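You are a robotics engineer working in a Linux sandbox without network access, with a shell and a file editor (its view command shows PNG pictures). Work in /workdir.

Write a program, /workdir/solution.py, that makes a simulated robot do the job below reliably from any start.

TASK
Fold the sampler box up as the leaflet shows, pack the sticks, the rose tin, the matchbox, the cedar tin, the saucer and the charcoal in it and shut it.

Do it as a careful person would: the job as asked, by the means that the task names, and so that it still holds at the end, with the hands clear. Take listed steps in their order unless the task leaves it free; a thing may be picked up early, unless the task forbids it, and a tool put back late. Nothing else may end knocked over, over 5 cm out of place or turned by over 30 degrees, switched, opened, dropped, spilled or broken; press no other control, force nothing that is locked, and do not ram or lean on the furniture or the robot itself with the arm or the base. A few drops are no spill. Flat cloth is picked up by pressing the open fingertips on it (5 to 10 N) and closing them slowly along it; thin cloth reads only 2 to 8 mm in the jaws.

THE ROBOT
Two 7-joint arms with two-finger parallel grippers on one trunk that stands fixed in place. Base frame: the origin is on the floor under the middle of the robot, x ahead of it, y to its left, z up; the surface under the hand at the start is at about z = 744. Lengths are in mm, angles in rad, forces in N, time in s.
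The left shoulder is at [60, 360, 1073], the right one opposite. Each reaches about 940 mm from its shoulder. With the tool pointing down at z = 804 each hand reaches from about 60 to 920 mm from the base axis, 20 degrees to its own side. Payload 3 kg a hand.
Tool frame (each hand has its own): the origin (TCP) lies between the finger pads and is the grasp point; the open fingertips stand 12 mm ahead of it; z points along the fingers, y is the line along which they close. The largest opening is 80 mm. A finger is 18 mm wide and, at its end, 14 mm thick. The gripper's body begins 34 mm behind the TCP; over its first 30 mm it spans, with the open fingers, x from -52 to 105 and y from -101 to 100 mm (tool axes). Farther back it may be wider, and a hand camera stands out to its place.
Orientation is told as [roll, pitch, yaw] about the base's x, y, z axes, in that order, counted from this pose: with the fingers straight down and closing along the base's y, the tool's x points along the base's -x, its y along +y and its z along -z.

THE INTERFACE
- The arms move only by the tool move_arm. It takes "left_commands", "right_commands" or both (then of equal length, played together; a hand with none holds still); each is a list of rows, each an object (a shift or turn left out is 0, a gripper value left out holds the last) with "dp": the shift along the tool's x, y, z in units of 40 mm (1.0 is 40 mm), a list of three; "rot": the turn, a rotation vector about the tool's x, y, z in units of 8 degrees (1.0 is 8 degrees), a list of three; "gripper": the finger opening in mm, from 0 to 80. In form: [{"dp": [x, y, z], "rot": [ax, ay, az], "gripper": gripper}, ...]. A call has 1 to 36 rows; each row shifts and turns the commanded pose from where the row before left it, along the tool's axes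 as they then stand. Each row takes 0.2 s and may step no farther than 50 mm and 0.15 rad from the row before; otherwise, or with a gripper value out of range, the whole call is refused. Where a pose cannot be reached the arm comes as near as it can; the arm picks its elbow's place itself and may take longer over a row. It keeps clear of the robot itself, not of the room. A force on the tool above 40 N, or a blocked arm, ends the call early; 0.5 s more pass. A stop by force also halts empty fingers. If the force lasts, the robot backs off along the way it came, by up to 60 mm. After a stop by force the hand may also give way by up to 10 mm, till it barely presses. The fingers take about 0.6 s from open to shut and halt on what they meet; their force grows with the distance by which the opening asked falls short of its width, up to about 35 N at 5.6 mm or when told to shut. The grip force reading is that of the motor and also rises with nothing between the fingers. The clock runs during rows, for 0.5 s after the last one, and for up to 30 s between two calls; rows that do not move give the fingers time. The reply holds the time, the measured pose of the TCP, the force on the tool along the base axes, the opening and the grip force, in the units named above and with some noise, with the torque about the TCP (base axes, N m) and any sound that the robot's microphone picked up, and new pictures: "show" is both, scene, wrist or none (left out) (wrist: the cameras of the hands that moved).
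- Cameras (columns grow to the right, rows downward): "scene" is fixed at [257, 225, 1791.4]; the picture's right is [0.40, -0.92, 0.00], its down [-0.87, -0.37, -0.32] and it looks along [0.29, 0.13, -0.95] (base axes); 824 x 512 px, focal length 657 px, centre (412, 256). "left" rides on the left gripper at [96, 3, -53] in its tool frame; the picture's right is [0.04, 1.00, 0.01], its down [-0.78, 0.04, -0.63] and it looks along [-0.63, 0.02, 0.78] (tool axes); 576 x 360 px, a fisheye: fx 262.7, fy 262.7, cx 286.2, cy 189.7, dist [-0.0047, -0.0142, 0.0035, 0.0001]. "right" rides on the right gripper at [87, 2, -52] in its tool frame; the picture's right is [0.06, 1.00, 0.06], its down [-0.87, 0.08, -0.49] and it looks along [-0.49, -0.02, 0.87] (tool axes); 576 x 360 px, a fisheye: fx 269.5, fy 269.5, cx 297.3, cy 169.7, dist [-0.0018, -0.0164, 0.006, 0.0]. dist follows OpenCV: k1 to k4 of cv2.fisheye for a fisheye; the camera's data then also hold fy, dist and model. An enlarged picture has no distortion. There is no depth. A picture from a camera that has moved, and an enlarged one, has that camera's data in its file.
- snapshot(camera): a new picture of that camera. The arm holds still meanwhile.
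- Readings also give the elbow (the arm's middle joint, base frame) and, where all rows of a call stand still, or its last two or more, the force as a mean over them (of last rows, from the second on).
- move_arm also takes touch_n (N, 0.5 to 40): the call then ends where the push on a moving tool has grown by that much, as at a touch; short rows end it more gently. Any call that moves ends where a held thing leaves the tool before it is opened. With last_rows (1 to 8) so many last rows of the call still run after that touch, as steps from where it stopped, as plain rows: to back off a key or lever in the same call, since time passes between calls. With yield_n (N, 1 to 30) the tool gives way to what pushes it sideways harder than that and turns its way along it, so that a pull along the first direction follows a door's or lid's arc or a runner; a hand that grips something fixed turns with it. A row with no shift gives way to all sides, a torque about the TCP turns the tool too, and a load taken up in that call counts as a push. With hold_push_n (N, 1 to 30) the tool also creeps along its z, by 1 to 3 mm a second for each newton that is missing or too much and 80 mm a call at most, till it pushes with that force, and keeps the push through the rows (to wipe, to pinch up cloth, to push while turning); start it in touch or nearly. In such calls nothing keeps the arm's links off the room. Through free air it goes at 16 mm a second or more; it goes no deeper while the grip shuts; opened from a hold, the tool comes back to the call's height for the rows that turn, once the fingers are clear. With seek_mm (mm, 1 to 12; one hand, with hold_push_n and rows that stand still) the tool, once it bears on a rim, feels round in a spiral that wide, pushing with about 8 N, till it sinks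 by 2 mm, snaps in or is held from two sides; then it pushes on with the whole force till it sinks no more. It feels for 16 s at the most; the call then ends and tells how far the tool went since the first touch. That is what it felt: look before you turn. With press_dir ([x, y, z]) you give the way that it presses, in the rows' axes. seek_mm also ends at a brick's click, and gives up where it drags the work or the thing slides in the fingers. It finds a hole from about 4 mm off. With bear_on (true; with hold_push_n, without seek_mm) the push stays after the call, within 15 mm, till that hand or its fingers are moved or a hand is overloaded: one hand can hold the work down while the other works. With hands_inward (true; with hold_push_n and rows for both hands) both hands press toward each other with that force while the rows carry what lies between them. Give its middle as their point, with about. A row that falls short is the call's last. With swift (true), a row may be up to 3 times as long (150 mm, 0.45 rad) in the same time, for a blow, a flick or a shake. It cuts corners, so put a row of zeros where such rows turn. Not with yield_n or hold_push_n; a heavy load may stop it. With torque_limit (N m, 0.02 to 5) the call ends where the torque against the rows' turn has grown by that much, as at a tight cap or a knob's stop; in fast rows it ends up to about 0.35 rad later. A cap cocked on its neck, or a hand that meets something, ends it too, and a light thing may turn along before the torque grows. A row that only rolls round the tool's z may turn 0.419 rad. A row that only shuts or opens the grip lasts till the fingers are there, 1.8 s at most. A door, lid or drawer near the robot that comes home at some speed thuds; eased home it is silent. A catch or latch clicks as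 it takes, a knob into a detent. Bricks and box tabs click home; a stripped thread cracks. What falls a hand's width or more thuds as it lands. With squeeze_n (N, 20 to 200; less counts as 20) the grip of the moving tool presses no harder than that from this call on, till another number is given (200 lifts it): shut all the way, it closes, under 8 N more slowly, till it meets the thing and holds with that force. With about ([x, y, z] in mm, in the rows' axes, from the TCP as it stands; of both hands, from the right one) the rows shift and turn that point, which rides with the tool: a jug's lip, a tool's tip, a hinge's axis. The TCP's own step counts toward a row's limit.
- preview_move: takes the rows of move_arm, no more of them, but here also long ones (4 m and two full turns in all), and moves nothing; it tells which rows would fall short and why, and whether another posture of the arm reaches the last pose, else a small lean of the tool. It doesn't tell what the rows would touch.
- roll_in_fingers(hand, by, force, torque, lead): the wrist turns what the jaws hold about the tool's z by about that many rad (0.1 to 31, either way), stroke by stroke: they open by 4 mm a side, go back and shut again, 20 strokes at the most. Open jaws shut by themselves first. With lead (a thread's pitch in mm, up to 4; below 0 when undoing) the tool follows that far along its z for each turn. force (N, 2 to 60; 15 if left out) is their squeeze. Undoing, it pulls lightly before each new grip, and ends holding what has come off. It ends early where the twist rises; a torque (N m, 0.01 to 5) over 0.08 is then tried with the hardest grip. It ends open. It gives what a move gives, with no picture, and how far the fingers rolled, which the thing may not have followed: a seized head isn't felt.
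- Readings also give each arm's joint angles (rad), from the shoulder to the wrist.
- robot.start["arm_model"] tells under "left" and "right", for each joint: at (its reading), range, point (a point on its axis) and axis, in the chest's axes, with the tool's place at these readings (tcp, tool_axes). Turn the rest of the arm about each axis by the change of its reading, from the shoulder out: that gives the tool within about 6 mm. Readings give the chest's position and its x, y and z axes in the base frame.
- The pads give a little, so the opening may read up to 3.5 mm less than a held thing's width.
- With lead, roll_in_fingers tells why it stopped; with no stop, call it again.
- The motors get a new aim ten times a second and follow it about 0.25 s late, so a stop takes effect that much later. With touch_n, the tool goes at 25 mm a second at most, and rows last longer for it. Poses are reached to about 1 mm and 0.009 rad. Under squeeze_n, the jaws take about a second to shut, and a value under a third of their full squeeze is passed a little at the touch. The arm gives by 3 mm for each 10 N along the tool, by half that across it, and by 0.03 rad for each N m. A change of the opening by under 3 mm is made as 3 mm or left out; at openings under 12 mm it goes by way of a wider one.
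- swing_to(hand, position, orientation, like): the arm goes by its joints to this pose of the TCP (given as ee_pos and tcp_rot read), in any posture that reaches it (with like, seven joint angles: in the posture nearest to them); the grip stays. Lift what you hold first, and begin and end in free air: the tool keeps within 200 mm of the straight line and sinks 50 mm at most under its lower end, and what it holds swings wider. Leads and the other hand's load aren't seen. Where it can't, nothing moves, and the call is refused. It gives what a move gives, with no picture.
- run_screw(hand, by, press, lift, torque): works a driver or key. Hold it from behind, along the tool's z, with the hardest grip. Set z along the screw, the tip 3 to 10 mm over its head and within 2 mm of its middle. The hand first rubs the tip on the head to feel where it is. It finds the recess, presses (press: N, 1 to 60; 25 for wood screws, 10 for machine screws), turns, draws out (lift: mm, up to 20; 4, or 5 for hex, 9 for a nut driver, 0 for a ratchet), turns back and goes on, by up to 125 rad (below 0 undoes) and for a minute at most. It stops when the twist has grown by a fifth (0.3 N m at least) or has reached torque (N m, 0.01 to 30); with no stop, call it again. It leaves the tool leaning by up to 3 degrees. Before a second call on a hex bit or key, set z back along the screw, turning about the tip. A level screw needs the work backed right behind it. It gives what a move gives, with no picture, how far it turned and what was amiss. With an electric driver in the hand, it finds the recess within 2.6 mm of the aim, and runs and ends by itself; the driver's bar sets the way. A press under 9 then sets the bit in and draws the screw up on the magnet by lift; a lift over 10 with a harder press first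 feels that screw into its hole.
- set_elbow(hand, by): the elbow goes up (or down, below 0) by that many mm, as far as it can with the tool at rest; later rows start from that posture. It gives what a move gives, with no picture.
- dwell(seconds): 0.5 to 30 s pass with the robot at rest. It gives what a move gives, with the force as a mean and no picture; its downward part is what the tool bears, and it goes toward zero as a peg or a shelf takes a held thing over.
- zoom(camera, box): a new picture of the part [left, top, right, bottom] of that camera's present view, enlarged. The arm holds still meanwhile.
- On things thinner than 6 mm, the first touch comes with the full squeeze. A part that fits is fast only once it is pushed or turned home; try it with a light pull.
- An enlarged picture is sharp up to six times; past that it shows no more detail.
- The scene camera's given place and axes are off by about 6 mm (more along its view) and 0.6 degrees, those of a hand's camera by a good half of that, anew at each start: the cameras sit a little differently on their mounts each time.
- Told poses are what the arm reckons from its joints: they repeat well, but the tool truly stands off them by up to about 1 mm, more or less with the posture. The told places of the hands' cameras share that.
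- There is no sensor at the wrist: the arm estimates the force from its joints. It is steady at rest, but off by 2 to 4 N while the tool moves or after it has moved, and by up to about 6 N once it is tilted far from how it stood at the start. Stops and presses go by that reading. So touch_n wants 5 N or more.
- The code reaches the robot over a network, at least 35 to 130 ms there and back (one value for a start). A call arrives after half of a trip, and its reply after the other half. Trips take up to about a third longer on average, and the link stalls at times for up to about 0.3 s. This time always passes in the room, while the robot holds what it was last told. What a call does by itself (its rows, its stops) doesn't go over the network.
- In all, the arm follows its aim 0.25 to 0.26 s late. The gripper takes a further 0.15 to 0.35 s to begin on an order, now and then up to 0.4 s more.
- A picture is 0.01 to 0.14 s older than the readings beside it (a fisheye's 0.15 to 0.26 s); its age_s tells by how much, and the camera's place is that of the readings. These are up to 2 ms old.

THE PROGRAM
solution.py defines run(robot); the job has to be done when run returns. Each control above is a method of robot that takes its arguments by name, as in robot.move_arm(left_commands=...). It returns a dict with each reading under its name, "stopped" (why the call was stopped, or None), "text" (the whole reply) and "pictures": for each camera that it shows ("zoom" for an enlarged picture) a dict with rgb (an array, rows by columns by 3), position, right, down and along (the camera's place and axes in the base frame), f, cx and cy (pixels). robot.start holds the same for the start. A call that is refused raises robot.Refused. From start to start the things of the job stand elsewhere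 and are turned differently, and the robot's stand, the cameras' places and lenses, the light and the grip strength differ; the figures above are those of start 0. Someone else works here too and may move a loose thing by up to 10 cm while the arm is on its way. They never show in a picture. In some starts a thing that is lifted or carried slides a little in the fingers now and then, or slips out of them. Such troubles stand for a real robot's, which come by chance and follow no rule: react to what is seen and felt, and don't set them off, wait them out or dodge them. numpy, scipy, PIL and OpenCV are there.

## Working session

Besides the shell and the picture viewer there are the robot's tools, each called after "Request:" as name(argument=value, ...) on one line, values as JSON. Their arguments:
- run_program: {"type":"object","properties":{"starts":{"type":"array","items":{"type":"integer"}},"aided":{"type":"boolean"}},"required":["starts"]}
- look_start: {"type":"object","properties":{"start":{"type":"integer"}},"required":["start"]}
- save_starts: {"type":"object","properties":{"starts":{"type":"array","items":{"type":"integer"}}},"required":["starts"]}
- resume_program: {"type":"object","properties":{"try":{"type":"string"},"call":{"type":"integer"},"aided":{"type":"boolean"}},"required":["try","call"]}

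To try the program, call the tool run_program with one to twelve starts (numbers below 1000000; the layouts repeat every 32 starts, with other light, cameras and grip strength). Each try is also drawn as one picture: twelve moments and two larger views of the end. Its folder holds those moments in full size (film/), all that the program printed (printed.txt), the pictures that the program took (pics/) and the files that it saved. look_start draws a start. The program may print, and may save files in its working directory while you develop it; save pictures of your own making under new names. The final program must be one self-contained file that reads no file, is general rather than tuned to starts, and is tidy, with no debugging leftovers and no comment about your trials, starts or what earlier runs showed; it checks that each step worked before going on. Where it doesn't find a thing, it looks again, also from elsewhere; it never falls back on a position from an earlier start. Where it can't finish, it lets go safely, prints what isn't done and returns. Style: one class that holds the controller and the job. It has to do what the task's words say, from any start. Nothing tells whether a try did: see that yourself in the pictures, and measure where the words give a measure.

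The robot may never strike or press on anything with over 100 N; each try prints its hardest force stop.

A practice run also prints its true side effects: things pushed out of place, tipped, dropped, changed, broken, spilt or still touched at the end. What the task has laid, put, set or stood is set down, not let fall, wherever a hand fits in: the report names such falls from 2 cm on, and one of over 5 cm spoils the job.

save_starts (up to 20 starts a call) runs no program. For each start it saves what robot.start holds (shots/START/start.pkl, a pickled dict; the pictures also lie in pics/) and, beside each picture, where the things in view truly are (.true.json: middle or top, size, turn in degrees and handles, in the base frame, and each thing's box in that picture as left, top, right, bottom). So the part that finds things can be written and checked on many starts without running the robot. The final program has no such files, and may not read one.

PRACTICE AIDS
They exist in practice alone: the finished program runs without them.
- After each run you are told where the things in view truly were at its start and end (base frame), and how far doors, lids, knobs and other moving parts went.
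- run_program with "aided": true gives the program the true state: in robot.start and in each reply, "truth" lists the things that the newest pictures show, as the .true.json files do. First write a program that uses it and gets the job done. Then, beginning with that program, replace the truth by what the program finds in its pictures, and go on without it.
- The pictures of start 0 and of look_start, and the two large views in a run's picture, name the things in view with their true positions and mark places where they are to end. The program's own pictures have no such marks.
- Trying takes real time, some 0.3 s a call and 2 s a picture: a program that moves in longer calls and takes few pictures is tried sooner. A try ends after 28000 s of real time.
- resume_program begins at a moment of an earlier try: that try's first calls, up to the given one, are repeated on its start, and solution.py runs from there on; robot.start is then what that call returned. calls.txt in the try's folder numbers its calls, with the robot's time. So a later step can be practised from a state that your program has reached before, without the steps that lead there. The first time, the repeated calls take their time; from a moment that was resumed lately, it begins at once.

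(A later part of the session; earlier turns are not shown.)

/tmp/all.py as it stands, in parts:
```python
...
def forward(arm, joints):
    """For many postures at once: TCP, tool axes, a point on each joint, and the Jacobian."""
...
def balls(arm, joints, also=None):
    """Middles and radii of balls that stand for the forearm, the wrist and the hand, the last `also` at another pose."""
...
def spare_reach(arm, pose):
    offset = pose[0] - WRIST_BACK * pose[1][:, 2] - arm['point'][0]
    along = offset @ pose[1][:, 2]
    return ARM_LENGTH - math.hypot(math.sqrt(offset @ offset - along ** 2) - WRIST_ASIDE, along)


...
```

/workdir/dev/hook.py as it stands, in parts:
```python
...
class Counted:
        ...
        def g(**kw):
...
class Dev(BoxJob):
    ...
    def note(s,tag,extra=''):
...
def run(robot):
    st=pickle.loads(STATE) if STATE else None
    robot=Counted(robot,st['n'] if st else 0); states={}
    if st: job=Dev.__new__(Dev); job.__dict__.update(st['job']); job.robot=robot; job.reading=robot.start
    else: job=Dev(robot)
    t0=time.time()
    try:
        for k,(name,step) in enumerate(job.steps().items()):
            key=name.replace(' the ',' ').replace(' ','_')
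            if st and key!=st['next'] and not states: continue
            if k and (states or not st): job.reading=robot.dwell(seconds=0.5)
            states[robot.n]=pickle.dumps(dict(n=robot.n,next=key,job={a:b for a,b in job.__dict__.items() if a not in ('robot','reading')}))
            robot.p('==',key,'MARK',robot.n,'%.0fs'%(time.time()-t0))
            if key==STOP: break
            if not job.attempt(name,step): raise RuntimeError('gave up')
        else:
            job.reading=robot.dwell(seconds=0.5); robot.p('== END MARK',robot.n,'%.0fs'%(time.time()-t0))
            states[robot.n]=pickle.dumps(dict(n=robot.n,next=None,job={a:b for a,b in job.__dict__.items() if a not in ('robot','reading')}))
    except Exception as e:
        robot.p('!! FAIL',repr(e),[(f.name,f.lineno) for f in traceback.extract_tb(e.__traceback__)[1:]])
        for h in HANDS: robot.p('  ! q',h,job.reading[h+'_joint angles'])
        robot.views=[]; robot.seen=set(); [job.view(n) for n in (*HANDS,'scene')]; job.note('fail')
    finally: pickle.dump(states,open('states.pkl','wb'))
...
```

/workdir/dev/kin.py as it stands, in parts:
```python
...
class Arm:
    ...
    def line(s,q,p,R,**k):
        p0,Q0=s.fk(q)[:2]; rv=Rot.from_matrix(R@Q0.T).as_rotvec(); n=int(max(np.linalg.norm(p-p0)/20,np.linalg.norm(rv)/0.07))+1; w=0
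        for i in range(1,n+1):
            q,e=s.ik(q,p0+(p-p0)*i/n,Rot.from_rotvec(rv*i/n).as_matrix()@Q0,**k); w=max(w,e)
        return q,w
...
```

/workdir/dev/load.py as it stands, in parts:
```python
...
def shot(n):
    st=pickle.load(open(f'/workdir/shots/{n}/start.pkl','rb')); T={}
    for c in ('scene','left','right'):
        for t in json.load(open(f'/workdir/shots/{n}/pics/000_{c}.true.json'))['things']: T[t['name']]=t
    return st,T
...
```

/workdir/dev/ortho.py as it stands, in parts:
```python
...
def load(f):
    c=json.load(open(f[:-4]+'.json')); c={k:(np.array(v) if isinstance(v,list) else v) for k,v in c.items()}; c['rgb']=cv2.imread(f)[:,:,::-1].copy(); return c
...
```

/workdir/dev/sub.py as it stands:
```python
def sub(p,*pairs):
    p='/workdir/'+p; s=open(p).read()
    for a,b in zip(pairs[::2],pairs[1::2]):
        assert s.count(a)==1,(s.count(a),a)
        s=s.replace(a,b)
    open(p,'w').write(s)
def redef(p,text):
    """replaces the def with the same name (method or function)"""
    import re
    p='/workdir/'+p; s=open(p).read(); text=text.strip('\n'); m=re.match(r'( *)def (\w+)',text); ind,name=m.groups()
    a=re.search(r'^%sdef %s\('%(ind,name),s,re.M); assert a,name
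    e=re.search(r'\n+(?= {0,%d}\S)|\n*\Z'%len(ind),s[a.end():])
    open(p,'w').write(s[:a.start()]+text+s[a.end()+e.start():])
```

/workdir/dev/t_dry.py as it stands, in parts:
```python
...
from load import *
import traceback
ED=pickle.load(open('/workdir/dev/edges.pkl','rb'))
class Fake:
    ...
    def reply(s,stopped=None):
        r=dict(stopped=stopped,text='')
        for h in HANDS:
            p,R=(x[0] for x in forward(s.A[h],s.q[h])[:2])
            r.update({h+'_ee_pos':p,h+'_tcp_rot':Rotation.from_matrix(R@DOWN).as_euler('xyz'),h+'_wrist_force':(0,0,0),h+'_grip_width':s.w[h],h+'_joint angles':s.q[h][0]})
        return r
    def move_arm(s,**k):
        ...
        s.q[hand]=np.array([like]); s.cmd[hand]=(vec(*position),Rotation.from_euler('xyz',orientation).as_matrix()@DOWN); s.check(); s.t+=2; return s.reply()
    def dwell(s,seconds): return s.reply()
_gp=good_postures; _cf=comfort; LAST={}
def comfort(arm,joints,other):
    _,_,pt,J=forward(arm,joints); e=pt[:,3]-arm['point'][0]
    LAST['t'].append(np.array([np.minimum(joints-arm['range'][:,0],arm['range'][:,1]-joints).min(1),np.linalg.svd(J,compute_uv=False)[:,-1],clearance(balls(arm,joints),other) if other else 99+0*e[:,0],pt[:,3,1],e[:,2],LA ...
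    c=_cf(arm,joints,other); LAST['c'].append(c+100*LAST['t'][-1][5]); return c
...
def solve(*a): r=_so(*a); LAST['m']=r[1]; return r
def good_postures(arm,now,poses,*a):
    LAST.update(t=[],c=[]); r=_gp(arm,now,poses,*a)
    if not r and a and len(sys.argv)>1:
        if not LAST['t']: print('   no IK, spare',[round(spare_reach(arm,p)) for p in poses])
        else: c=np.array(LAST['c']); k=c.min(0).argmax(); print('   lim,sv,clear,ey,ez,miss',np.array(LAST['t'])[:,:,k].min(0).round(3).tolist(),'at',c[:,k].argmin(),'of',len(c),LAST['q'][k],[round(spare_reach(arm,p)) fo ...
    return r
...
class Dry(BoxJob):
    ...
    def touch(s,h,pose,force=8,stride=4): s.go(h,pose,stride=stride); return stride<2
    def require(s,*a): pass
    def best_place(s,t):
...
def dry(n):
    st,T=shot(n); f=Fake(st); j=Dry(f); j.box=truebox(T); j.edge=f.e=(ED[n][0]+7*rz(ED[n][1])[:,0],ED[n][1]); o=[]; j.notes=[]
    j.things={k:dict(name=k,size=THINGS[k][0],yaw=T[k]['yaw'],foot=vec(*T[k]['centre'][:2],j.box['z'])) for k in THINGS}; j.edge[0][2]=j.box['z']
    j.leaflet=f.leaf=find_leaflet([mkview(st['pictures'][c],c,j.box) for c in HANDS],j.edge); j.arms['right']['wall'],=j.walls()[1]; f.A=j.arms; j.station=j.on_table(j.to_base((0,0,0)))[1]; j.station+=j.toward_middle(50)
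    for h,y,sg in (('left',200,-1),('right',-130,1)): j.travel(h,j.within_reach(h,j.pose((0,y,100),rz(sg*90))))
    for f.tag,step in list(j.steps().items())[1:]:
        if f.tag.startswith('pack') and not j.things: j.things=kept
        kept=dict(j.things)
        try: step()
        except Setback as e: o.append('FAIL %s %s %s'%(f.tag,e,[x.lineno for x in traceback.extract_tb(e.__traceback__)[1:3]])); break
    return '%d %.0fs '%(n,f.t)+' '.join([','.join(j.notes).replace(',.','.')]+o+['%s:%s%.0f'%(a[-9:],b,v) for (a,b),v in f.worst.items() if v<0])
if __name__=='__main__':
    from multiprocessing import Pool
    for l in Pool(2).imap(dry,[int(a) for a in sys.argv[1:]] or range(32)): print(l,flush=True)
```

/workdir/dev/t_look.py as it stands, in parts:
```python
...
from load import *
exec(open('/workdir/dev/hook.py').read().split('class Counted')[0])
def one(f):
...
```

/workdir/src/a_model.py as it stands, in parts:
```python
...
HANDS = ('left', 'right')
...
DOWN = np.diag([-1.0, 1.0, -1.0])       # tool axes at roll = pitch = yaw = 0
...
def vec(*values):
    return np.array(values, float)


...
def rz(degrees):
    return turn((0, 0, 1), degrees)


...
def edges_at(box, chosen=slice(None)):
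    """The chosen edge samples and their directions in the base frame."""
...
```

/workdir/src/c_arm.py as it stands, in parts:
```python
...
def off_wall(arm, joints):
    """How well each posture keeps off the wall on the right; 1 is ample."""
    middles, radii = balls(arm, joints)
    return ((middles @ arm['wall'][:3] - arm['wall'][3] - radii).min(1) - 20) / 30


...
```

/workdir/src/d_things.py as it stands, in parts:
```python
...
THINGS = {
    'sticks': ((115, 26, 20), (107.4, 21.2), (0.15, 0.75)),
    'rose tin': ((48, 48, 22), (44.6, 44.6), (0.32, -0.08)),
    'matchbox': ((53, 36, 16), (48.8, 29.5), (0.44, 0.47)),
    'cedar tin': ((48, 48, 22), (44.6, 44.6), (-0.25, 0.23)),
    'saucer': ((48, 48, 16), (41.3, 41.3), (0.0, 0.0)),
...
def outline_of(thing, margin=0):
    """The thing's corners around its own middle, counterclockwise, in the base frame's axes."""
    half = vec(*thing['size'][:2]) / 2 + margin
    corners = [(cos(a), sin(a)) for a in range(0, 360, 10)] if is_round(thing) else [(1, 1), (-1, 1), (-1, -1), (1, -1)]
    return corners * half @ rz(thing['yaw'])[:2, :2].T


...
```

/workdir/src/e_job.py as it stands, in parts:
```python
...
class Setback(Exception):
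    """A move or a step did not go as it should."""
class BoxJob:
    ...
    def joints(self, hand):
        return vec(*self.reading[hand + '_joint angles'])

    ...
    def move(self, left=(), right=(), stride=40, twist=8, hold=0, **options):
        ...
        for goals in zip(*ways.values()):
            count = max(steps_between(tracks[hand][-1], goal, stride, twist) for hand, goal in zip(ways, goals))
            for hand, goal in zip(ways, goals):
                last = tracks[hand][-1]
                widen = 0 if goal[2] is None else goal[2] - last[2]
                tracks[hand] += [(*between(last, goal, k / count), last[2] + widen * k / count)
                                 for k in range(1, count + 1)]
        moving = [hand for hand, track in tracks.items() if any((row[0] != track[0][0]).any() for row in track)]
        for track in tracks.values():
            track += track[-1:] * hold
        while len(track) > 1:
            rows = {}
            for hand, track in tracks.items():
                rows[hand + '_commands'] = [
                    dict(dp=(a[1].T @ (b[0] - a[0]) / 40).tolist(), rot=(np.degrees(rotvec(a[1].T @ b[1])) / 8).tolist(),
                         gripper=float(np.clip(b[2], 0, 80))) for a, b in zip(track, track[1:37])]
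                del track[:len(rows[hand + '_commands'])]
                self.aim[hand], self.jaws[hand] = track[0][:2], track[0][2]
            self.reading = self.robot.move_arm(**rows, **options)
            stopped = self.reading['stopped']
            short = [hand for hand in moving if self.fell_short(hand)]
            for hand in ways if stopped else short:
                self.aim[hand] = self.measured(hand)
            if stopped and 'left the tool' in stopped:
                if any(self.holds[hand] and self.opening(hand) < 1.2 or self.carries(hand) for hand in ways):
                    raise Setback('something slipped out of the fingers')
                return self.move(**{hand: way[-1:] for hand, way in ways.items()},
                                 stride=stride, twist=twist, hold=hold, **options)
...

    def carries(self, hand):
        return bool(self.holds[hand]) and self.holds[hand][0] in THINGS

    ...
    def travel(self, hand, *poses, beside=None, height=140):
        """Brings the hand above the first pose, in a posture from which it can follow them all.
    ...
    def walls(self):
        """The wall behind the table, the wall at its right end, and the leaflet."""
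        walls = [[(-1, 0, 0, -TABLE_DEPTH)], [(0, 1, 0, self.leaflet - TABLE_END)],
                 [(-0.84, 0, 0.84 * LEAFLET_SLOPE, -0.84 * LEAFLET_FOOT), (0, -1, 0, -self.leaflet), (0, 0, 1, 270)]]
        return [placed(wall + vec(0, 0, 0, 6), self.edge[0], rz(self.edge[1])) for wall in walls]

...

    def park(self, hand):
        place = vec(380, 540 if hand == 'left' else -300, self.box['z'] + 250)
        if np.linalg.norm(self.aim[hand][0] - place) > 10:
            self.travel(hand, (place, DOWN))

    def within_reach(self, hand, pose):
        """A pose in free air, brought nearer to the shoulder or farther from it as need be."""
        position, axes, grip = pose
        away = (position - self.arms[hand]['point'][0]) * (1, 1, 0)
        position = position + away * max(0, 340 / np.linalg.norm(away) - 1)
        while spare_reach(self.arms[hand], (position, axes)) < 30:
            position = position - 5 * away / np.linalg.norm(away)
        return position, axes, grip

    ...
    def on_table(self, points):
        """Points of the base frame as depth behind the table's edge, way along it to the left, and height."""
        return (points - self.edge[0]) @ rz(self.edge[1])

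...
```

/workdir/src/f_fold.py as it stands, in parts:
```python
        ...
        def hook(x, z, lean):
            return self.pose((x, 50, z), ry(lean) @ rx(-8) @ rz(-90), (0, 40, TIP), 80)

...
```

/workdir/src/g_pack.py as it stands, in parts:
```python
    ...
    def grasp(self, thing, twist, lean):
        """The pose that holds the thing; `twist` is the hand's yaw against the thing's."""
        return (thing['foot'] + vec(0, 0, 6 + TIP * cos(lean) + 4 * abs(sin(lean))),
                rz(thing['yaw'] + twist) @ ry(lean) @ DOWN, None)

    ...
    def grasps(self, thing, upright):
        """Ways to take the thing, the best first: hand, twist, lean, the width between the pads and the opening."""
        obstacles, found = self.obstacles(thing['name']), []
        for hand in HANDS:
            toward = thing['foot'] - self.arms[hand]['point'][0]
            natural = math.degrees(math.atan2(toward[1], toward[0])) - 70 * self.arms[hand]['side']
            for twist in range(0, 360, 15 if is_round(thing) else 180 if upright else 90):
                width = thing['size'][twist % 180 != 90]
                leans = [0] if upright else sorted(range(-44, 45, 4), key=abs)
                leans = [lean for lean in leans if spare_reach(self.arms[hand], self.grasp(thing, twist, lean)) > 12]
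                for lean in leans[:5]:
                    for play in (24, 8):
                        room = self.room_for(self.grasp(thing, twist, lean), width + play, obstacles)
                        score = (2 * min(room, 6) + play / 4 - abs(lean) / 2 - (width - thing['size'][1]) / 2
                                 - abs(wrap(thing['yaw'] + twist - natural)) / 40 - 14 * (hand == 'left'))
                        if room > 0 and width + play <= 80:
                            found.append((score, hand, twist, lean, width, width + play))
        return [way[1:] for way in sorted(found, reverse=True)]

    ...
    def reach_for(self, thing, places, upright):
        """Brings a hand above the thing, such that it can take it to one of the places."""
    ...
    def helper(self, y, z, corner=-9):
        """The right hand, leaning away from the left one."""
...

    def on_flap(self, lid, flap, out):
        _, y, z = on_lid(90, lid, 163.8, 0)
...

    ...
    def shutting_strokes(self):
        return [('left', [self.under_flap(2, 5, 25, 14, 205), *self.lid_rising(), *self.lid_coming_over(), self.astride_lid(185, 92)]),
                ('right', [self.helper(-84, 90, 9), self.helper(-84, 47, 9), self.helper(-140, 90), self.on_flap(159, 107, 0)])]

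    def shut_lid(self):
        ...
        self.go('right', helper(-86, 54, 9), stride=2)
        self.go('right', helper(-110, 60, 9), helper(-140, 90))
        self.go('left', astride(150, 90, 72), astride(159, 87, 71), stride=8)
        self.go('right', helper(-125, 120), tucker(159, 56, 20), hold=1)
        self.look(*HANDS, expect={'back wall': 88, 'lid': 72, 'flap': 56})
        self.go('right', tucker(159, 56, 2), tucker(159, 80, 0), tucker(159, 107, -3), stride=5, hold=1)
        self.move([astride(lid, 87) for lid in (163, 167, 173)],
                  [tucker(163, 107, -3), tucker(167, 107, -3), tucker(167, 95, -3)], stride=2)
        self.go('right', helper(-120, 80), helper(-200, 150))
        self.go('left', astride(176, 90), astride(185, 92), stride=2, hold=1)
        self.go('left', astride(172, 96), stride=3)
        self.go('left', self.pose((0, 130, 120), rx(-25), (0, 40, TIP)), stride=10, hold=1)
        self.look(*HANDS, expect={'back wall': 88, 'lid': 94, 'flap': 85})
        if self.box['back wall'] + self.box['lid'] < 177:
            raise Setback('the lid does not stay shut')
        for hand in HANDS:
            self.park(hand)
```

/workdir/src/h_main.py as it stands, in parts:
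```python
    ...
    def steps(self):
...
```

```bash
cd /workdir; tail -3 runs/079_start21/log.txt; dev/py <<'EOF'
from load import *
s=pickle.loads(pickle.load(open('../runs/079_start21/states.pkl','rb'))[444])['job']
arm=s['arms']['right']; print(arm['wall'], s['edge'], s['leaflet'], arm['range'])
import re
q=eval(re.search(r'q right (.*)',open('../runs/079_start21/log.txt').read()).group(1))
for q in (q,[-0.7,0.7,1.2,2.4,0.5,0.1,-1.6]):
    m,r=balls(arm,np.array([q])); print((m[0]@arm['wall'][:3]-arm['wall'][3]-r).round()); print(m[0,:7].round())
EOF
```

```text
  ! q left [-0.794, 0.997, 1.19, 2.115, -0.681, 0.639, 0.552]
  ! q right [-1.115, 0.604, 1.302, 2.539, 0.534, 0.246, -1.831]
  L #485 fail  err[0.0 -4.8 -0.6] y0.3
[   0.    1.    0. -640.] [array([472.1,   7.4, 746.1]), np.float64(-9.13068883928135)] -244.0 [[-2.9  2.9]
 [-1.7  1.7]
 [-2.9  2.9]
 [ 0.1  3. ]
 [-2.9  2.9]
 [-0.6  3.1]
 [-3.6  2.1]]
[122.  22. 125. 201. 309. 339. 286. 231. 268. 300. 381. 356. 359. 307. 413.]
[[ 212. -452. 1353.]
 [ 225. -552. 1288.]
 [ 331. -453. 1269.]
 [ 373. -384. 1220.]
 [ 428. -293. 1179.]
 [ 456. -246. 1107.]
 [ 426. -299. 1056.]]
[171.  83. 210. 298. 420. 460. 404. 363. 401. 436. 518. 494. 496. 447. 553.]
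[[ 264. -403. 1331.]
 [ 302. -491. 1259.]
 [ 379. -368. 1249.]
 [ 401. -287. 1205.]
 [ 429. -182. 1170.]
 [ 445. -125. 1102.]
 [ 431. -181. 1047.]]
```

View /workdir/runs/079_start21/film.png

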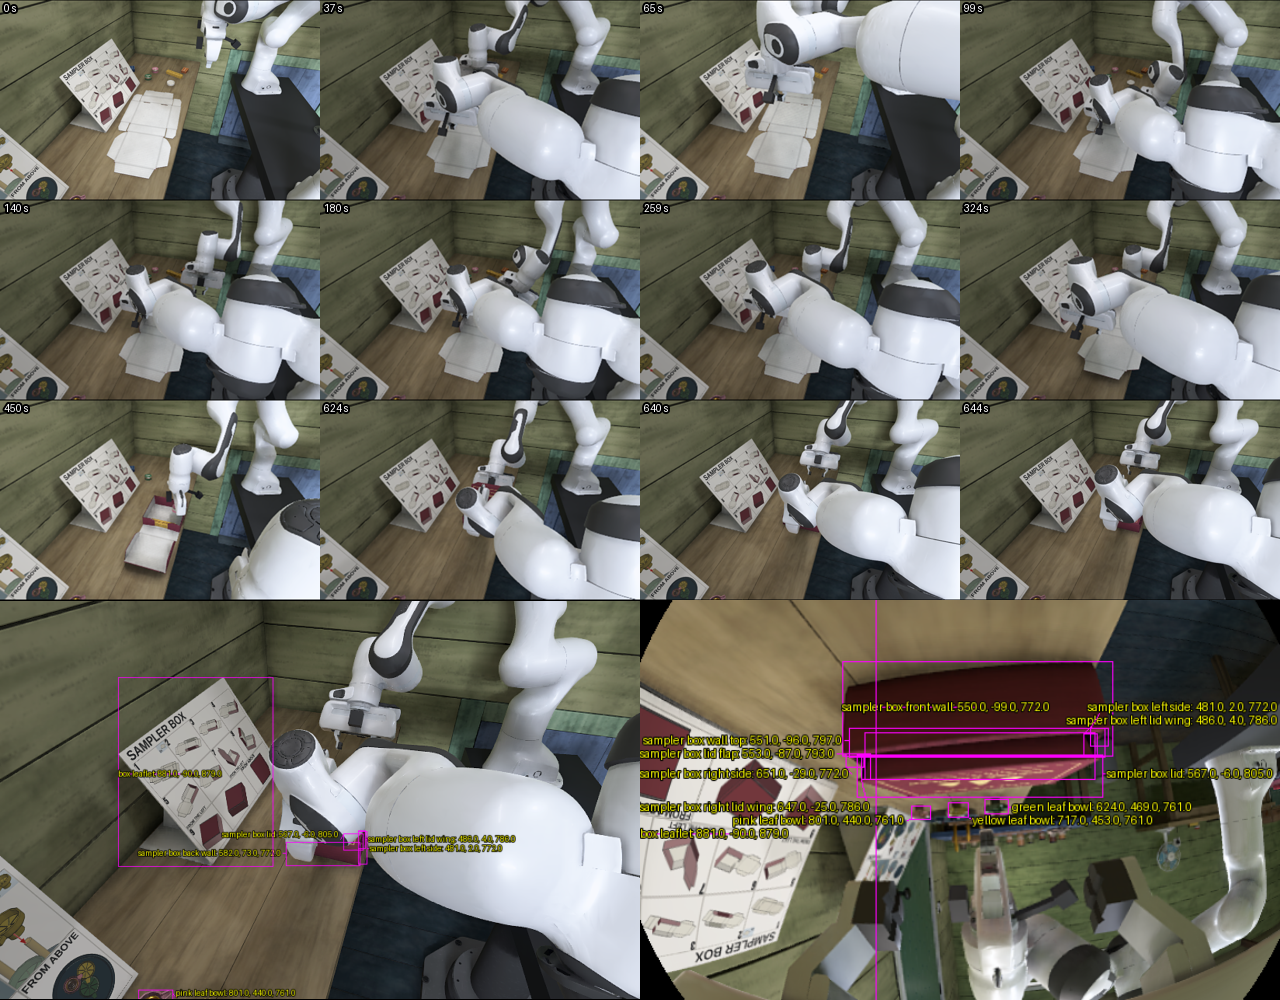

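```bash
cd /workdir
dev/py <<'EOF'
from sub import *
sub('src/g_pack.py',"helper(-120, 80), helper(-200, 150))","helper(-110, 70), helper(-140, 90))",
"[self.helper(-84, 90, 9), self.helper(-84, 47, 9), self.helper(-140, 90), self.on_flap(159, 107, 0)])]",
"[self.helper(-84, 90, 9), self.helper(-84, 47, 9), self.helper(-140, 90), self.helper(-125, 120),\n                           self.on_flap(159, 107, 0), self.helper(-140, 90)])]")
sub('src/e_job.py','''            self.reading = self.robot.move_arm(**rows, **options)
''','''            self.reading = self.robot.move_arm(**rows, **options)
''','''        for track in tracks.values():
            track += track[-1:] * hold
''','''        if 'right' in moving:
            self.keep_off_wall(tracks['right'])
        for track in tracks.values():
            track += track[-1:] * hold
''','''    def carries(self, hand):''','''    def keep_off_wall(self, poses):
        """Raises the right elbow first, where following the poses would swing it out to the wall."""
        arm = self.arms['right']
        for _ in range(4):
            postures = [self.joints('right')[None]]
            for pose in poses[2::3] + poses[-1:]:
                postures.append(solve(arm, postures[-1], pose, 3)[0])
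            room = off_wall(arm, np.vstack(postures), 3)
            if room.min() > min(0, room[0] - 0.05):
                return
            self.reading = self.robot.set_elbow(hand='right', by=20)
        raise Setback('the right elbow would meet the wall')

    def carries(self, hand):''')
redef('src/c_arm.py','''def off_wall(arm, joints, count=None):
    """How well each posture keeps its first `count` balls off the wall on the right; 1 is ample."""
    middles, radii = balls(arm, joints)
    return ((middles @ arm['wall'][:3] - arm['wall'][3] - radii)[:, :count].min(1) - 20) / 30
''')
sub('dev/hook.py',"job.reading=robot.start\n","job.reading=robot.start; job.arms['right']['wall'],=job.walls()[1]\n")
sub('dev/t_dry.py',"    def dwell(s","    def set_elbow(s,**k): s.note('elbow',-1); return s.reply()\n    def dwell(s")
EOF
sort -rn /tmp/p3.txt | head -3; cd dev; time OMP_NUM_THREADS=1 python3 -u t_dry.py 2>&1 | cut -c1-260
```

```text
8.5 [('sticks', 14, 63, 180, -14, -10), ('rose', 9, 25, 66, 3, -9), ('match', -46, 23, 17, 0, -22), ('cedar', 52, 1, 3, 0, -12), ('saucer', 32, -44, 86, -16, 1), ('char', -42, -37, 135, 11, 5)]
5.1 [('sticks', 11, 63, 180, -1, -5), ('rose', -52, 25, 26, 3, -4), ('match', 13, 17, 41, 7, -4), ('cedar', 52, -6, 168, 3, -3), ('saucer', -45, -24, 143, 3, -3), ('char', 11, -41, 95, 1, -5)]
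4.4 [('sticks', 14, 63, 0, -3, -3), ('rose', 33, 23, 64, -2, -2), ('match', -6, -39, 95, 0, 0), ('cedar', -29, 22, 119, -3, -2), ('saucer', -53, -23, 17, -4, 0), ('char', 46, -31, 160, 4, 1)]
0 351s ro,sa,95.,75.,145,95,145,120,95/-24,120,145 FAIL pack the sticks the right arm has no posture for the next move [1711, 1632]
1 531s ch,95..........,st,ro,ma,ce,ce,sa,ch t the lid:clear-9
2 91s ce,95 FAIL raise the far side the right elbow would meet the wall [1268, 915]  far side:elbow-1
3 381s 75/-8,95/-16,95,145,170,95..,170..,st,ro,ma FAIL pack the cedar tin no hand can bring the cedar tin into the box [1713] near side:platr-6
4 409s sa,ch,95..........,st,ro,ro FAIL pack the matchbox no hand can bring the matchbox into the box [1713]
5 551s ce,95..........,st,ro,ro,ma,ma,ce,sa,ch t the lid:clear-11
6 448s 95..........,st,ro,ma,ce,sa,ch FAIL shut the lid the right arm has no posture for the next move [1759, 974]
7 135s st,sa,ch,95 FAIL raise the far side the right elbow would meet the wall [1268, 915]  far side:elbow-1
8 485s ro,ce,95..........,st,ro,ma,ce,sa,ch FAIL shut the lid the right arm has no posture for the next move [1759, 974]
9 467s ma,95,145,95........,st,ro,ma,ce,sa,ch FAIL shut the lid the right arm has no posture for the next move [1759, 974]
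10 386s 95,75/-24,75.,95...,120..,st,ro,ma,ce FAIL pack the saucer no hand can bring the saucer into the box [1713]  matchbox:limr-1
11 366s st,ce,95..........,st FAIL pack the rose tin no hand can bring the rose tin into the box [1713]
12 440s ro,95..........,st,ro,ma,ce,sa FAIL pack the charcoal no hand can bring the charcoal into the box [1713] near side:clear-5
13 493s 95,120,95.,145,95..,170..,st,ro,ma,ce,sa,ch t the lid:clear-7 t the lid:liml-10
14 92s ch,95 FAIL raise the far side the right elbow would meet the wall [1268, 915]  far side:elbow-1
15 487s sa,ch,75/-24,75......,120..,st,ro,ma,ce,sa,ch FAIL shut the lid the right arm has no posture for the next move [1759, 974]
16 369s ch,95.......,120..,st,ro FAIL pack the matchbox no hand can bring the matchbox into the box [1713]
17 93s st,95 FAIL raise the far side the right elbow would meet the wall [1268, 915]  far side:elbow-1
18 517s ma,95,120,95.,170,95,170,120,170/-8,190.,st,ro,ma,ce,sa,ch back ears:liml-0 near wing:liml-3 t the lid:clear-4
19 322s ma,95,145,95........ FAIL pack the sticks no hand can bring the sticks into the box [1713]
20 485s ma,ce,95.......,120..,st,ro,ma,ce,sa,ch FAIL shut the lid the right arm has no posture for the next move [1759, 974]
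21 70s 95 FAIL raise the far side the right elbow would meet the wall [1268, 915]  far side:elbow-1
22 9s  FAIL clear space the right arm has no posture for the next move [1698, 1632] :wall-8
23 92s ma,95 FAIL raise the far side the right elbow would meet the wall [1268, 915]  far side:elbow-1
24 547s ma,sa,95...,120,95..,145..,st,ro,ma,ce,sa,ch,ch FAIL shut the lid the left hand fell short [1782, 915] near side:leafr-5 t the lid:clear-8 t the lid:liml-10
25 449s 95..,75,170,95,120.,170/-8,170.,st,ro,ma,ce,sa,ch FAIL shut the lid the right arm has no posture for the next move [1759, 974]
26 110s ce,ch,95 FAIL raise the far side the right elbow would meet the wall [1268, 915]  far side:elbow-1
27 466s ro,95,120,95........,st,ro,ma,ce,sa,ch FAIL shut the lid the right arm has no posture for the next move [1759, 974]
28 515s sa,95...,145,95..,170..,st,ro,ma,ce,sa,ch
29 510s ma,95..........,st,ro,ma,ce,sa,ch
30 69s 95 FAIL raise the far side the right elbow would meet the wall [1268, 915]  far side:elbow-1
31 511s 95..........,st,ro,ma,ce,ce,sa,ch
real	2m13.128s
user	4m3.511s
sys	0m0.339s
```

```bash
cd /workdir; pkill -f pack2.py; dev/py <<'EOF'
from sub import *
sub('dev/t_dry.py',"    def set_elbow(s,**k): s.note('elbow',-1); return s.reply()\n",'''    def set_elbow(s,hand,by):
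        s.note('elbow',s.worst.get((s.tag,'elbow'),0)-1); A=s.A[hand]; z=lambda q:forward(A,q)[2][0,3,2]; z0=z(s.q[hand])
        for _ in range(60):
            q=s.q[hand]; n=np.linalg.svd(forward(A,q)[3][0])[2][-1]*.03; q2=max([solve(A,q+k*n,s.cmd[hand],2)[0] for k in (1,-1)],key=z)
            if z(q2)<z(q)+.01 or z(q)>z0+by: break
            s.q[hand]=q2
        return s.reply()
''',"pt[:,3,1],e[:,2]","off_wall(arm,joints)*30+20,e[:,2]","'   lim,sv,clear,ey,ez,miss'","'   lim,sv,clear,wall,ez,miss'")
EOF
cd dev; time OMP_NUM_THREADS=1 python3 -u t_dry.py 0 22 2 7 6 8 9 15 20 25 27 21 2>&1 | cut -c1-260
```

```text
   lim,sv,clear,wall,ez,miss [0.148, 0.162, 585.061, -9.369, 289.509, -0.0] at 2 of 4 [ 0.6 -0.7 -0.5  2.8 -0.4  0.9  0.5] [462, 449, 449]
   lim,sv,clear,wall,ez,miss [0.149, 0.158, 572.994, -5.815, 279.845, -0.0] at 2 of 4 [ 0.8 -0.7 -0.6  2.8 -0.5  1.   0.5] [464, 449, 449]
0 351s ro,sa,95.,75.,145,95,145,120,95/-24,120,145 FAIL pack the sticks the right arm has no posture for the next move [1711, 1632]
22 9s  FAIL clear space the right arm has no posture for the next move [1698, 1632] :wall-8
2 534s ce,95...,145,95..,170..,st,ro,ma,ce,sa,ch,ch  far side:elbow-1 t the lid:clear-10
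   lim,sv,clear,wall,ez,miss [0.342, 0.127, 42.061, 21.156, 168.812, -0.0] at 16 of 17 [ 2.1 -0.8 -1.9  2.7  0.5 -0.  -1.9] [383, 383, 376, 364, 402, 404, 372, 402]
   lim,sv,clear,wall,ez,miss [0.957, 0.165, 26.864, 33.011, 176.935, -0.0] at 5 of 17 [-0.1  0.7  0.5  2.   0.8  0.6 -2.1] [195, 195, 191, 184, 204, 205, 189, 204]
7 528s st,sa,ch,95..........,st,ro,ma,ma,ce,sa,ch FAIL shut the lid the right arm has no posture for the next move [1759, 974]  far side:elbow-1
6 448s 95..........,st,ro,ma,ce,sa,ch FAIL shut the lid the right arm has no posture for the next move [1759, 974]
   lim,sv,clear,wall,ez,miss [0.238, 0.14, 25.817, 18.523, 190.991, -0.0] at 16 of 17 [ 2.4 -0.6 -2.1  2.4  0.6  0.3 -2.1] [313, 313, 307, 297, 319, 322, 304, 319]
8 485s ro,ce,95..........,st,ro,ma,ce,sa,ch FAIL shut the lid the right arm has no posture for the next move [1759, 974]
   lim,sv,clear,wall,ez,miss [0.399, 0.077, 24.788, 55.349, 236.34, -0.0] at 5 of 17 [-0.8  0.4  1.1  2.6  1.4  0.4 -2.6] [406, 406, 399, 385, 423, 425, 394, 423]
9 467s ma,95,145,95........,st,ro,ma,ce,sa,ch FAIL shut the lid the right arm has no posture for the next move [1759, 974]
   lim,sv,clear,wall,ez,miss [0.672, 0.139, 23.352, 19.83, 201.598, -0.0] at 5 of 17 [-0.6  0.6  0.9  2.4  0.8  0.4 -2.1] [300, 300, 296, 286, 312, 314, 292, 312]
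   lim,sv,clear,wall,ez,miss [0.667, 0.143, 19.285, 26.898, 206.147, -0.0] at 5 of 17 [-0.6  0.6  0.9  2.4  0.8  0.4 -2.2] [307, 307, 301, 292, 313, 316, 298, 313]
15 487s sa,ch,75/-24,75......,120..,st,ro,ma,ce,sa,ch FAIL shut the lid the right arm has no posture for the next move [1759, 974]
20 485s ma,ce,95.......,120..,st,ro,ma,ce,sa,ch FAIL shut the lid the right arm has no posture for the next move [1759, 974]
   lim,sv,clear,wall,ez,miss [0.531, 0.106, 16.934, 101.413, 240.363, -0.0] at 5 of 17 [-0.4  0.3  0.8  2.5  1.5  0.4 -2.5] [360, 360, 354, 342, 383, 383, 349, 383]
   lim,sv,clear,wall,ez,miss [0.565, 0.132, 22.063, 32.115, 182.897, -0.0] at 5 of 17 [-0.6  0.7  1.1  2.5  0.9  0.1 -2.1] [329, 329, 323, 311, 349, 350, 318, 349]
25 449s 95..,75,170,95,120.,170/-8,170.,st,ro,ma,ce,sa,ch FAIL shut the lid the right arm has no posture for the next move [1759, 974]
27 466s ro,95,120,95........,st,ro,ma,ce,sa,ch FAIL shut the lid the right arm has no posture for the next move [1759, 974]
   lim,sv,clear,wall,ez,miss [0.607, 0.134, 24.129, 35.147, 188.584, -0.0] at 5 of 17 [-0.8  0.6  1.1  2.4  0.8  0.2 -2.1] [316, 316, 310, 299, 335, 335, 306, 335]
21 468s 95..........,st,ro,ma,ce,sa,ch,ch FAIL shut the lid the right arm has no posture for the next move [1759, 974]  far side:elbow-1
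real	0m58.562s
user	1m49.638s
sys	0m0.156s
```

```bash
cd /workdir; dev/py <<'EOF'
from sub import *
sub('dev/t_dry.py',"        kept=dict(j.things)\n","""        kept=dict(j.things)
        if os.environ.get('FROM') and not go:
            if f.tag!=os.environ['FROM']: continue
            go=True; a,b=pickle.load(open('/tmp/dry/%d %s'%(n,f.tag),'rb')); j.__dict__.update(a); f.__dict__.update(b); j.notes=[]; f.worst={}; kept=dict(j.things)
        pickle.dump(({k:v for k,v in j.__dict__.items() if k!='robot'},{k:v for k,v in f.__dict__.items() if k!='start'}),open('/tmp/dry/%d %s'%(n,f.tag),'wb'))
        if f.tag==os.environ.get('TO'): break
        if f.tag.startswith(os.environ.get('SKIP','#')): continue
""","    for f.tag,step","    go=False\n    for f.tag,step","import traceback","import traceback,os\nos.makedirs('/tmp/dry',exist_ok=True)")
# keep free-air poses off the wall as well
sub('src/e_job.py',"max(0, 340 / np.linalg.norm(away) - 1)","max(0, 380 / np.linalg.norm(away) - 1)")
EOF
cd dev; time TO='pack the sticks' OMP_NUM_THREADS=1 python3 -u t_dry.py 2>&1 | cut -c1-200 | grep -E 'FAIL|:'
```

```text
2 321s ce,95...,145,95..,170..  far side:elbow-1
3 301s 75/-8,95/-16,95,145,170,95..,170.. near side:platr-6
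7 361s st,sa,ch,95..........  far side:elbow-1
12 317s ro,95.......... near side:clear-5
14 318s ch,95..........  far side:elbow-1
17 321s st,95...,120,95..,145..  far side:elbow-1
18 324s ma,95,120,95.,170,95,170,120,170/-8,190. back ears:liml-0 near wing:liml-3
21 296s 95..........  far side:elbow-1
22 9s  FAIL clear space the right arm has no posture for the next move [1698, 1632] :wall-8
23 320s ma,95...,120,95..,170..  far side:elbow-2
24 342s ma,sa,95...,120,95..,145.. near side:leafr-5
26 343s ce,ch,95,75/-24,75,120,170,95,120.,170/-8,170.  far side:elbow-1
30 298s 95...,145,95..,145.,145/-8  far side:elbow-1
real	1m51.358s
user	3m37.440s
sys	0m0.382s
```

```bash
cd /workdir; dev/py <<'EOF'
from load import *
im=np.full((4*270,8*230,3),255,np.uint8)
for n in range(32):
    a,b=pickle.load(open('/tmp/dry/%d clear space'%n,'rb')); ox,oy=n%8*230,n//8*270
    P=lambda p:(int(ox+115-p[1]*.15),int(oy+230-p[0]*.15))
    e=a['edge']; tp=lambda d,l:e[0]+rz(e[1])@vec(d,l,0); L=a['leaflet']
    for u,v,c in (((0,L-410),(0,L+900),(0,120,200)),((-500,L-410),(520,L-410),(0,0,0)),((520,L-410),(520,L+900),(0,0,0)),((316,L),(316,L+420),(200,0,0))): cv2.line(im,P(tp(*u)),P(tp(*v)),c,1)
    for t in a['things'].values(): cv2.polylines(im,[np.int32([P(t['foot'][:2]+o) for o in outline_of(t)])],True,(0,0,255))
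    for p in edges_at(a['box'])[0][::3]: cv2.circle(im,P(p),0,(0,150,0))
    for h in HANDS: cv2.circle(im,P(a['arms'][h]['point'][0]),3,(0,0,0),-1); cv2.ellipse(im,P(a['arms'][h]['point'][0]),(119,119),0,225,315,(200,200,200))
    st,T=shot(n)
    for k,t in T.items():
        if k not in THINGS and 'box' not in k and 'centre' in t: cv2.circle(im,P(t['centre']),4,(200,0,200))
    cv2.putText(im,str(n),(ox+5,oy+20),0,.6,(0,0,0))
cv2.imwrite('../out/a.png',im)
EOF
```

```text
(no output)
```

View /workdir/out/a.png

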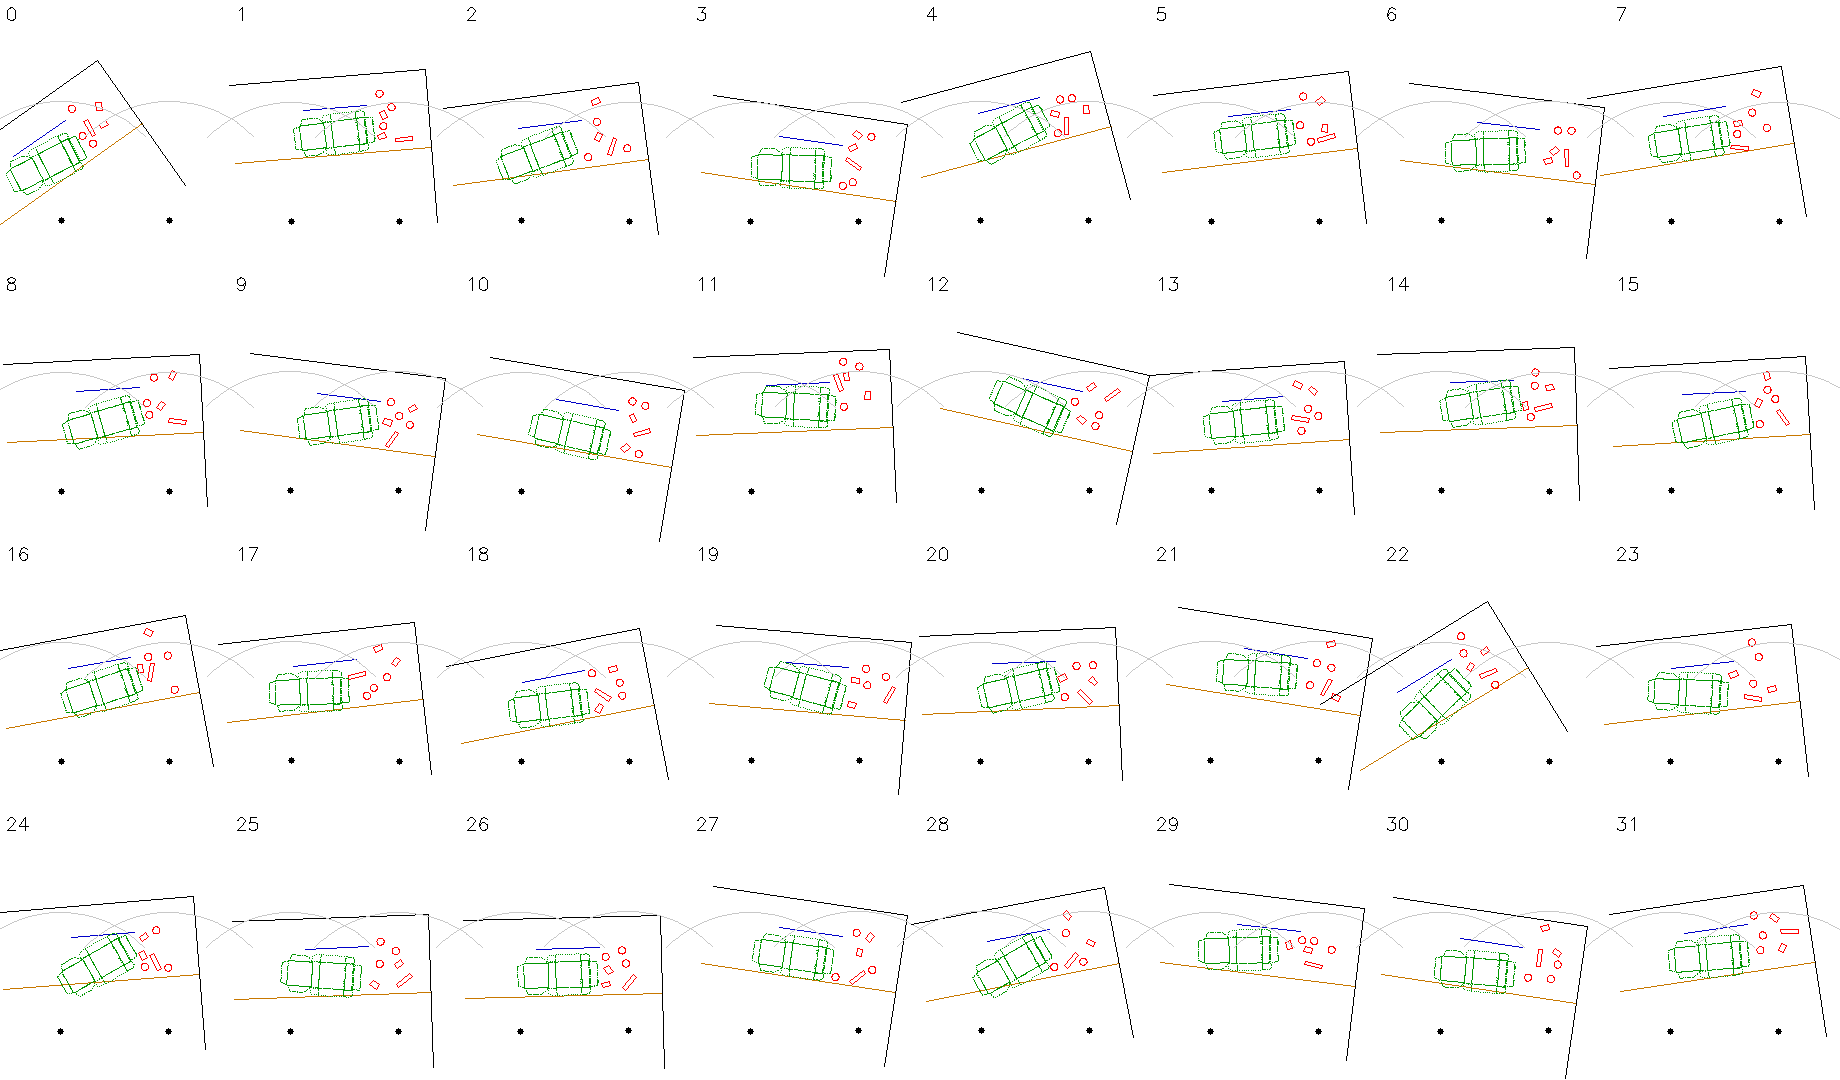

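```bash
cd /workdir; dev/py <<'EOF'
from sub import *
redef('src/e_job.py','''    def park(self, hand):
        place = vec(380, 540 if hand == 'left' else -300, self.box['z'] + 250)
        wall = self.arms[hand]['wall']
        pose = self.within_reach(hand, (place + wall[:3] * max(0, 200 + wall[3] - wall[:3] @ place), DOWN, None))
        if np.linalg.norm(self.aim[hand][0] - pose[0]) > 10:
            self.travel(hand, pose)
''')
sub('src/g_pack.py',"if spare_reach(self.arms[hand], self.grasp(thing, twist, lean)) > 12]","if 12 < spare_reach(self.arms[hand], self.grasp(thing, twist, lean)) < 450]")
sub('dev/t_dry.py',"    def require(s",'''    def reach_for(s,thing,places,upright):
        s.eases=[]; r=super().reach_for(thing,places,upright)
        if not r and len(sys.argv)>1: g=s.grasps(thing,upright); print('   ',thing['name'],upright,s.on_table(thing['foot']).round()-(0,s.leaflet,0),len(places),len(g),[(a[0][0],*a[1:3]) for a in g[:6]],np.round(s.eases[:12],2).tolist())
        return r
    eases=[]
    def ease(s,*a): s.eases.append(super().ease(*a)); return s.eases[-1]
    def require(s''')
EOF
cd dev; time FROM='pack the sticks' TO='shut the lid' OMP_NUM_THREADS=1 python3 -u t_dry.py 0 3 4 10 11 12 16 19 30 2>&1 | cut -c1-250;  TO='shut the lid' OMP_NUM_THREADS=1 python3 -u t_dry.py 22 | cut -c1-250
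```

```text
    sticks True [ 180. -106.    0.] 2 0 [] []
    matchbox True [ 263. -238.    0.] 2 0 [] []
   lim,sv,clear,wall,ez,miss [0.674, 0.123, -3.146, 203.094, 89.585, -0.0] at 1 of 27 [ 1.   0.6 -0.2  2.3  0.4  0.3 -2.7] [81, 81, 81, 71, 76, 93, 110, 126, 142, 158, 173, 187, 201, 218, 231, 243, 254, 265, 274, 283, 271]
    rose tin True [ 265. -130.    0.] 2 0 [] []
0 544s Lst,Lst,ro,Lma,Lma,Lce,sa,Lch
3 384s st,ro,ma FAIL pack the cedar tin the left arm has no posture for the next move [1712, 1634]
   lim,sv,clear,wall,ez,miss [0.264, 0.103, -20.994, 172.764, 0.164, -0.0] at 2 of 27 [ 1.8  1.3 -1.2  2.   1.4  1.1 -0.9] [55, 55, 55, 47, 51, 66, 81, 95, 109, 122, 135, 150, 162, 173, 184, 194, 203, 212, 220, 227, 219]
    matchbox True [ 157. -280.    0.] 2 4 [('r', 180, 0), ('r', 0, 0), ('r', 180, 0), ('r', 0, 0)] [0, 0, 0, 0, 0, 0, 0, 0]
    rose tin True [451. -98.   0.] 2 0 [] []
    rose tin False [451. -98.   0.] 466 2 [('r', 135, 44), ('r', 135, 44)] []
    matchbox False [ 157. -280.    0.] 419 38 [('r', 180, 0), ('r', 0, 0), ('r', 180, 4), ('r', 180, -4), ('r', 0, 4), ('r', 0, -4)] [0, 0, 0, 0, 0, 0, 0, 0, 0, 0, 0, 0]
4 409s st,ro,ro FAIL pack the matchbox no hand can bring the matchbox into the box [1715]
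10 340s st,ro FAIL pack the matchbox the left arm has no posture for the next move [1712, 1634]
11 366s st FAIL pack the rose tin no hand can bring the rose tin into the box [1715]
    charcoal True [360. -50.   0.] 2 0 [] []
    charcoal False [360. -50.   0.] 795 0 [] []
12 440s st,ro,ma,ce,sa FAIL pack the charcoal no hand can bring the charcoal into the box [1715]
    matchbox True [ 455. -149.    0.] 2 0 [] []
    matchbox False [ 455. -149.    0.] 419 0 [] []
16 369s st,ro FAIL pack the matchbox no hand can bring the matchbox into the box [1715]
    sticks True [ 160. -291.    0.] 2 4 [('r', 0, 0), ('r', 180, 0), ('r', 0, 0), ('r', 180, 0)] [0, 0, 0, 0, 0, 0, 0, 0]
    matchbox True [ 469. -130.    0.] 2 0 [] []
    matchbox False [ 469. -130.    0.] 527 0 [] []
    sticks False [ 160. -291.    0.] 263 20 [('r', 0, 0), ('r', 180, 0), ('r', 0, -4), ('r', 180, 4), ('r', 0, -8), ('r', 180, 8)] [0, 0, 0, 0, 0, 0, 0, 0, 0, 0, 0, 0]
19 322s  FAIL pack the sticks no hand can bring the sticks into the box [1715]
30 349s st,ro FAIL pack the matchbox no hand can bring the matchbox into the box [1715]
    rose tin True [ 414. -136.    0.] 2 0 [] []
    matchbox True [ 249. -223.    0.] 2 0 [] []
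    charcoal True [ 200. -136.    0.] 2 0 [] []
22 536s Lch,95...,170,95,120.,170/-8,170.,Lst,Lro,ro,Lma,Lma,Lce,Lsa,Lch,Lch :wall-8 back wall:elbow-1
real	0m12.068s
user	0m21.229s
sys	0m0.158s
```

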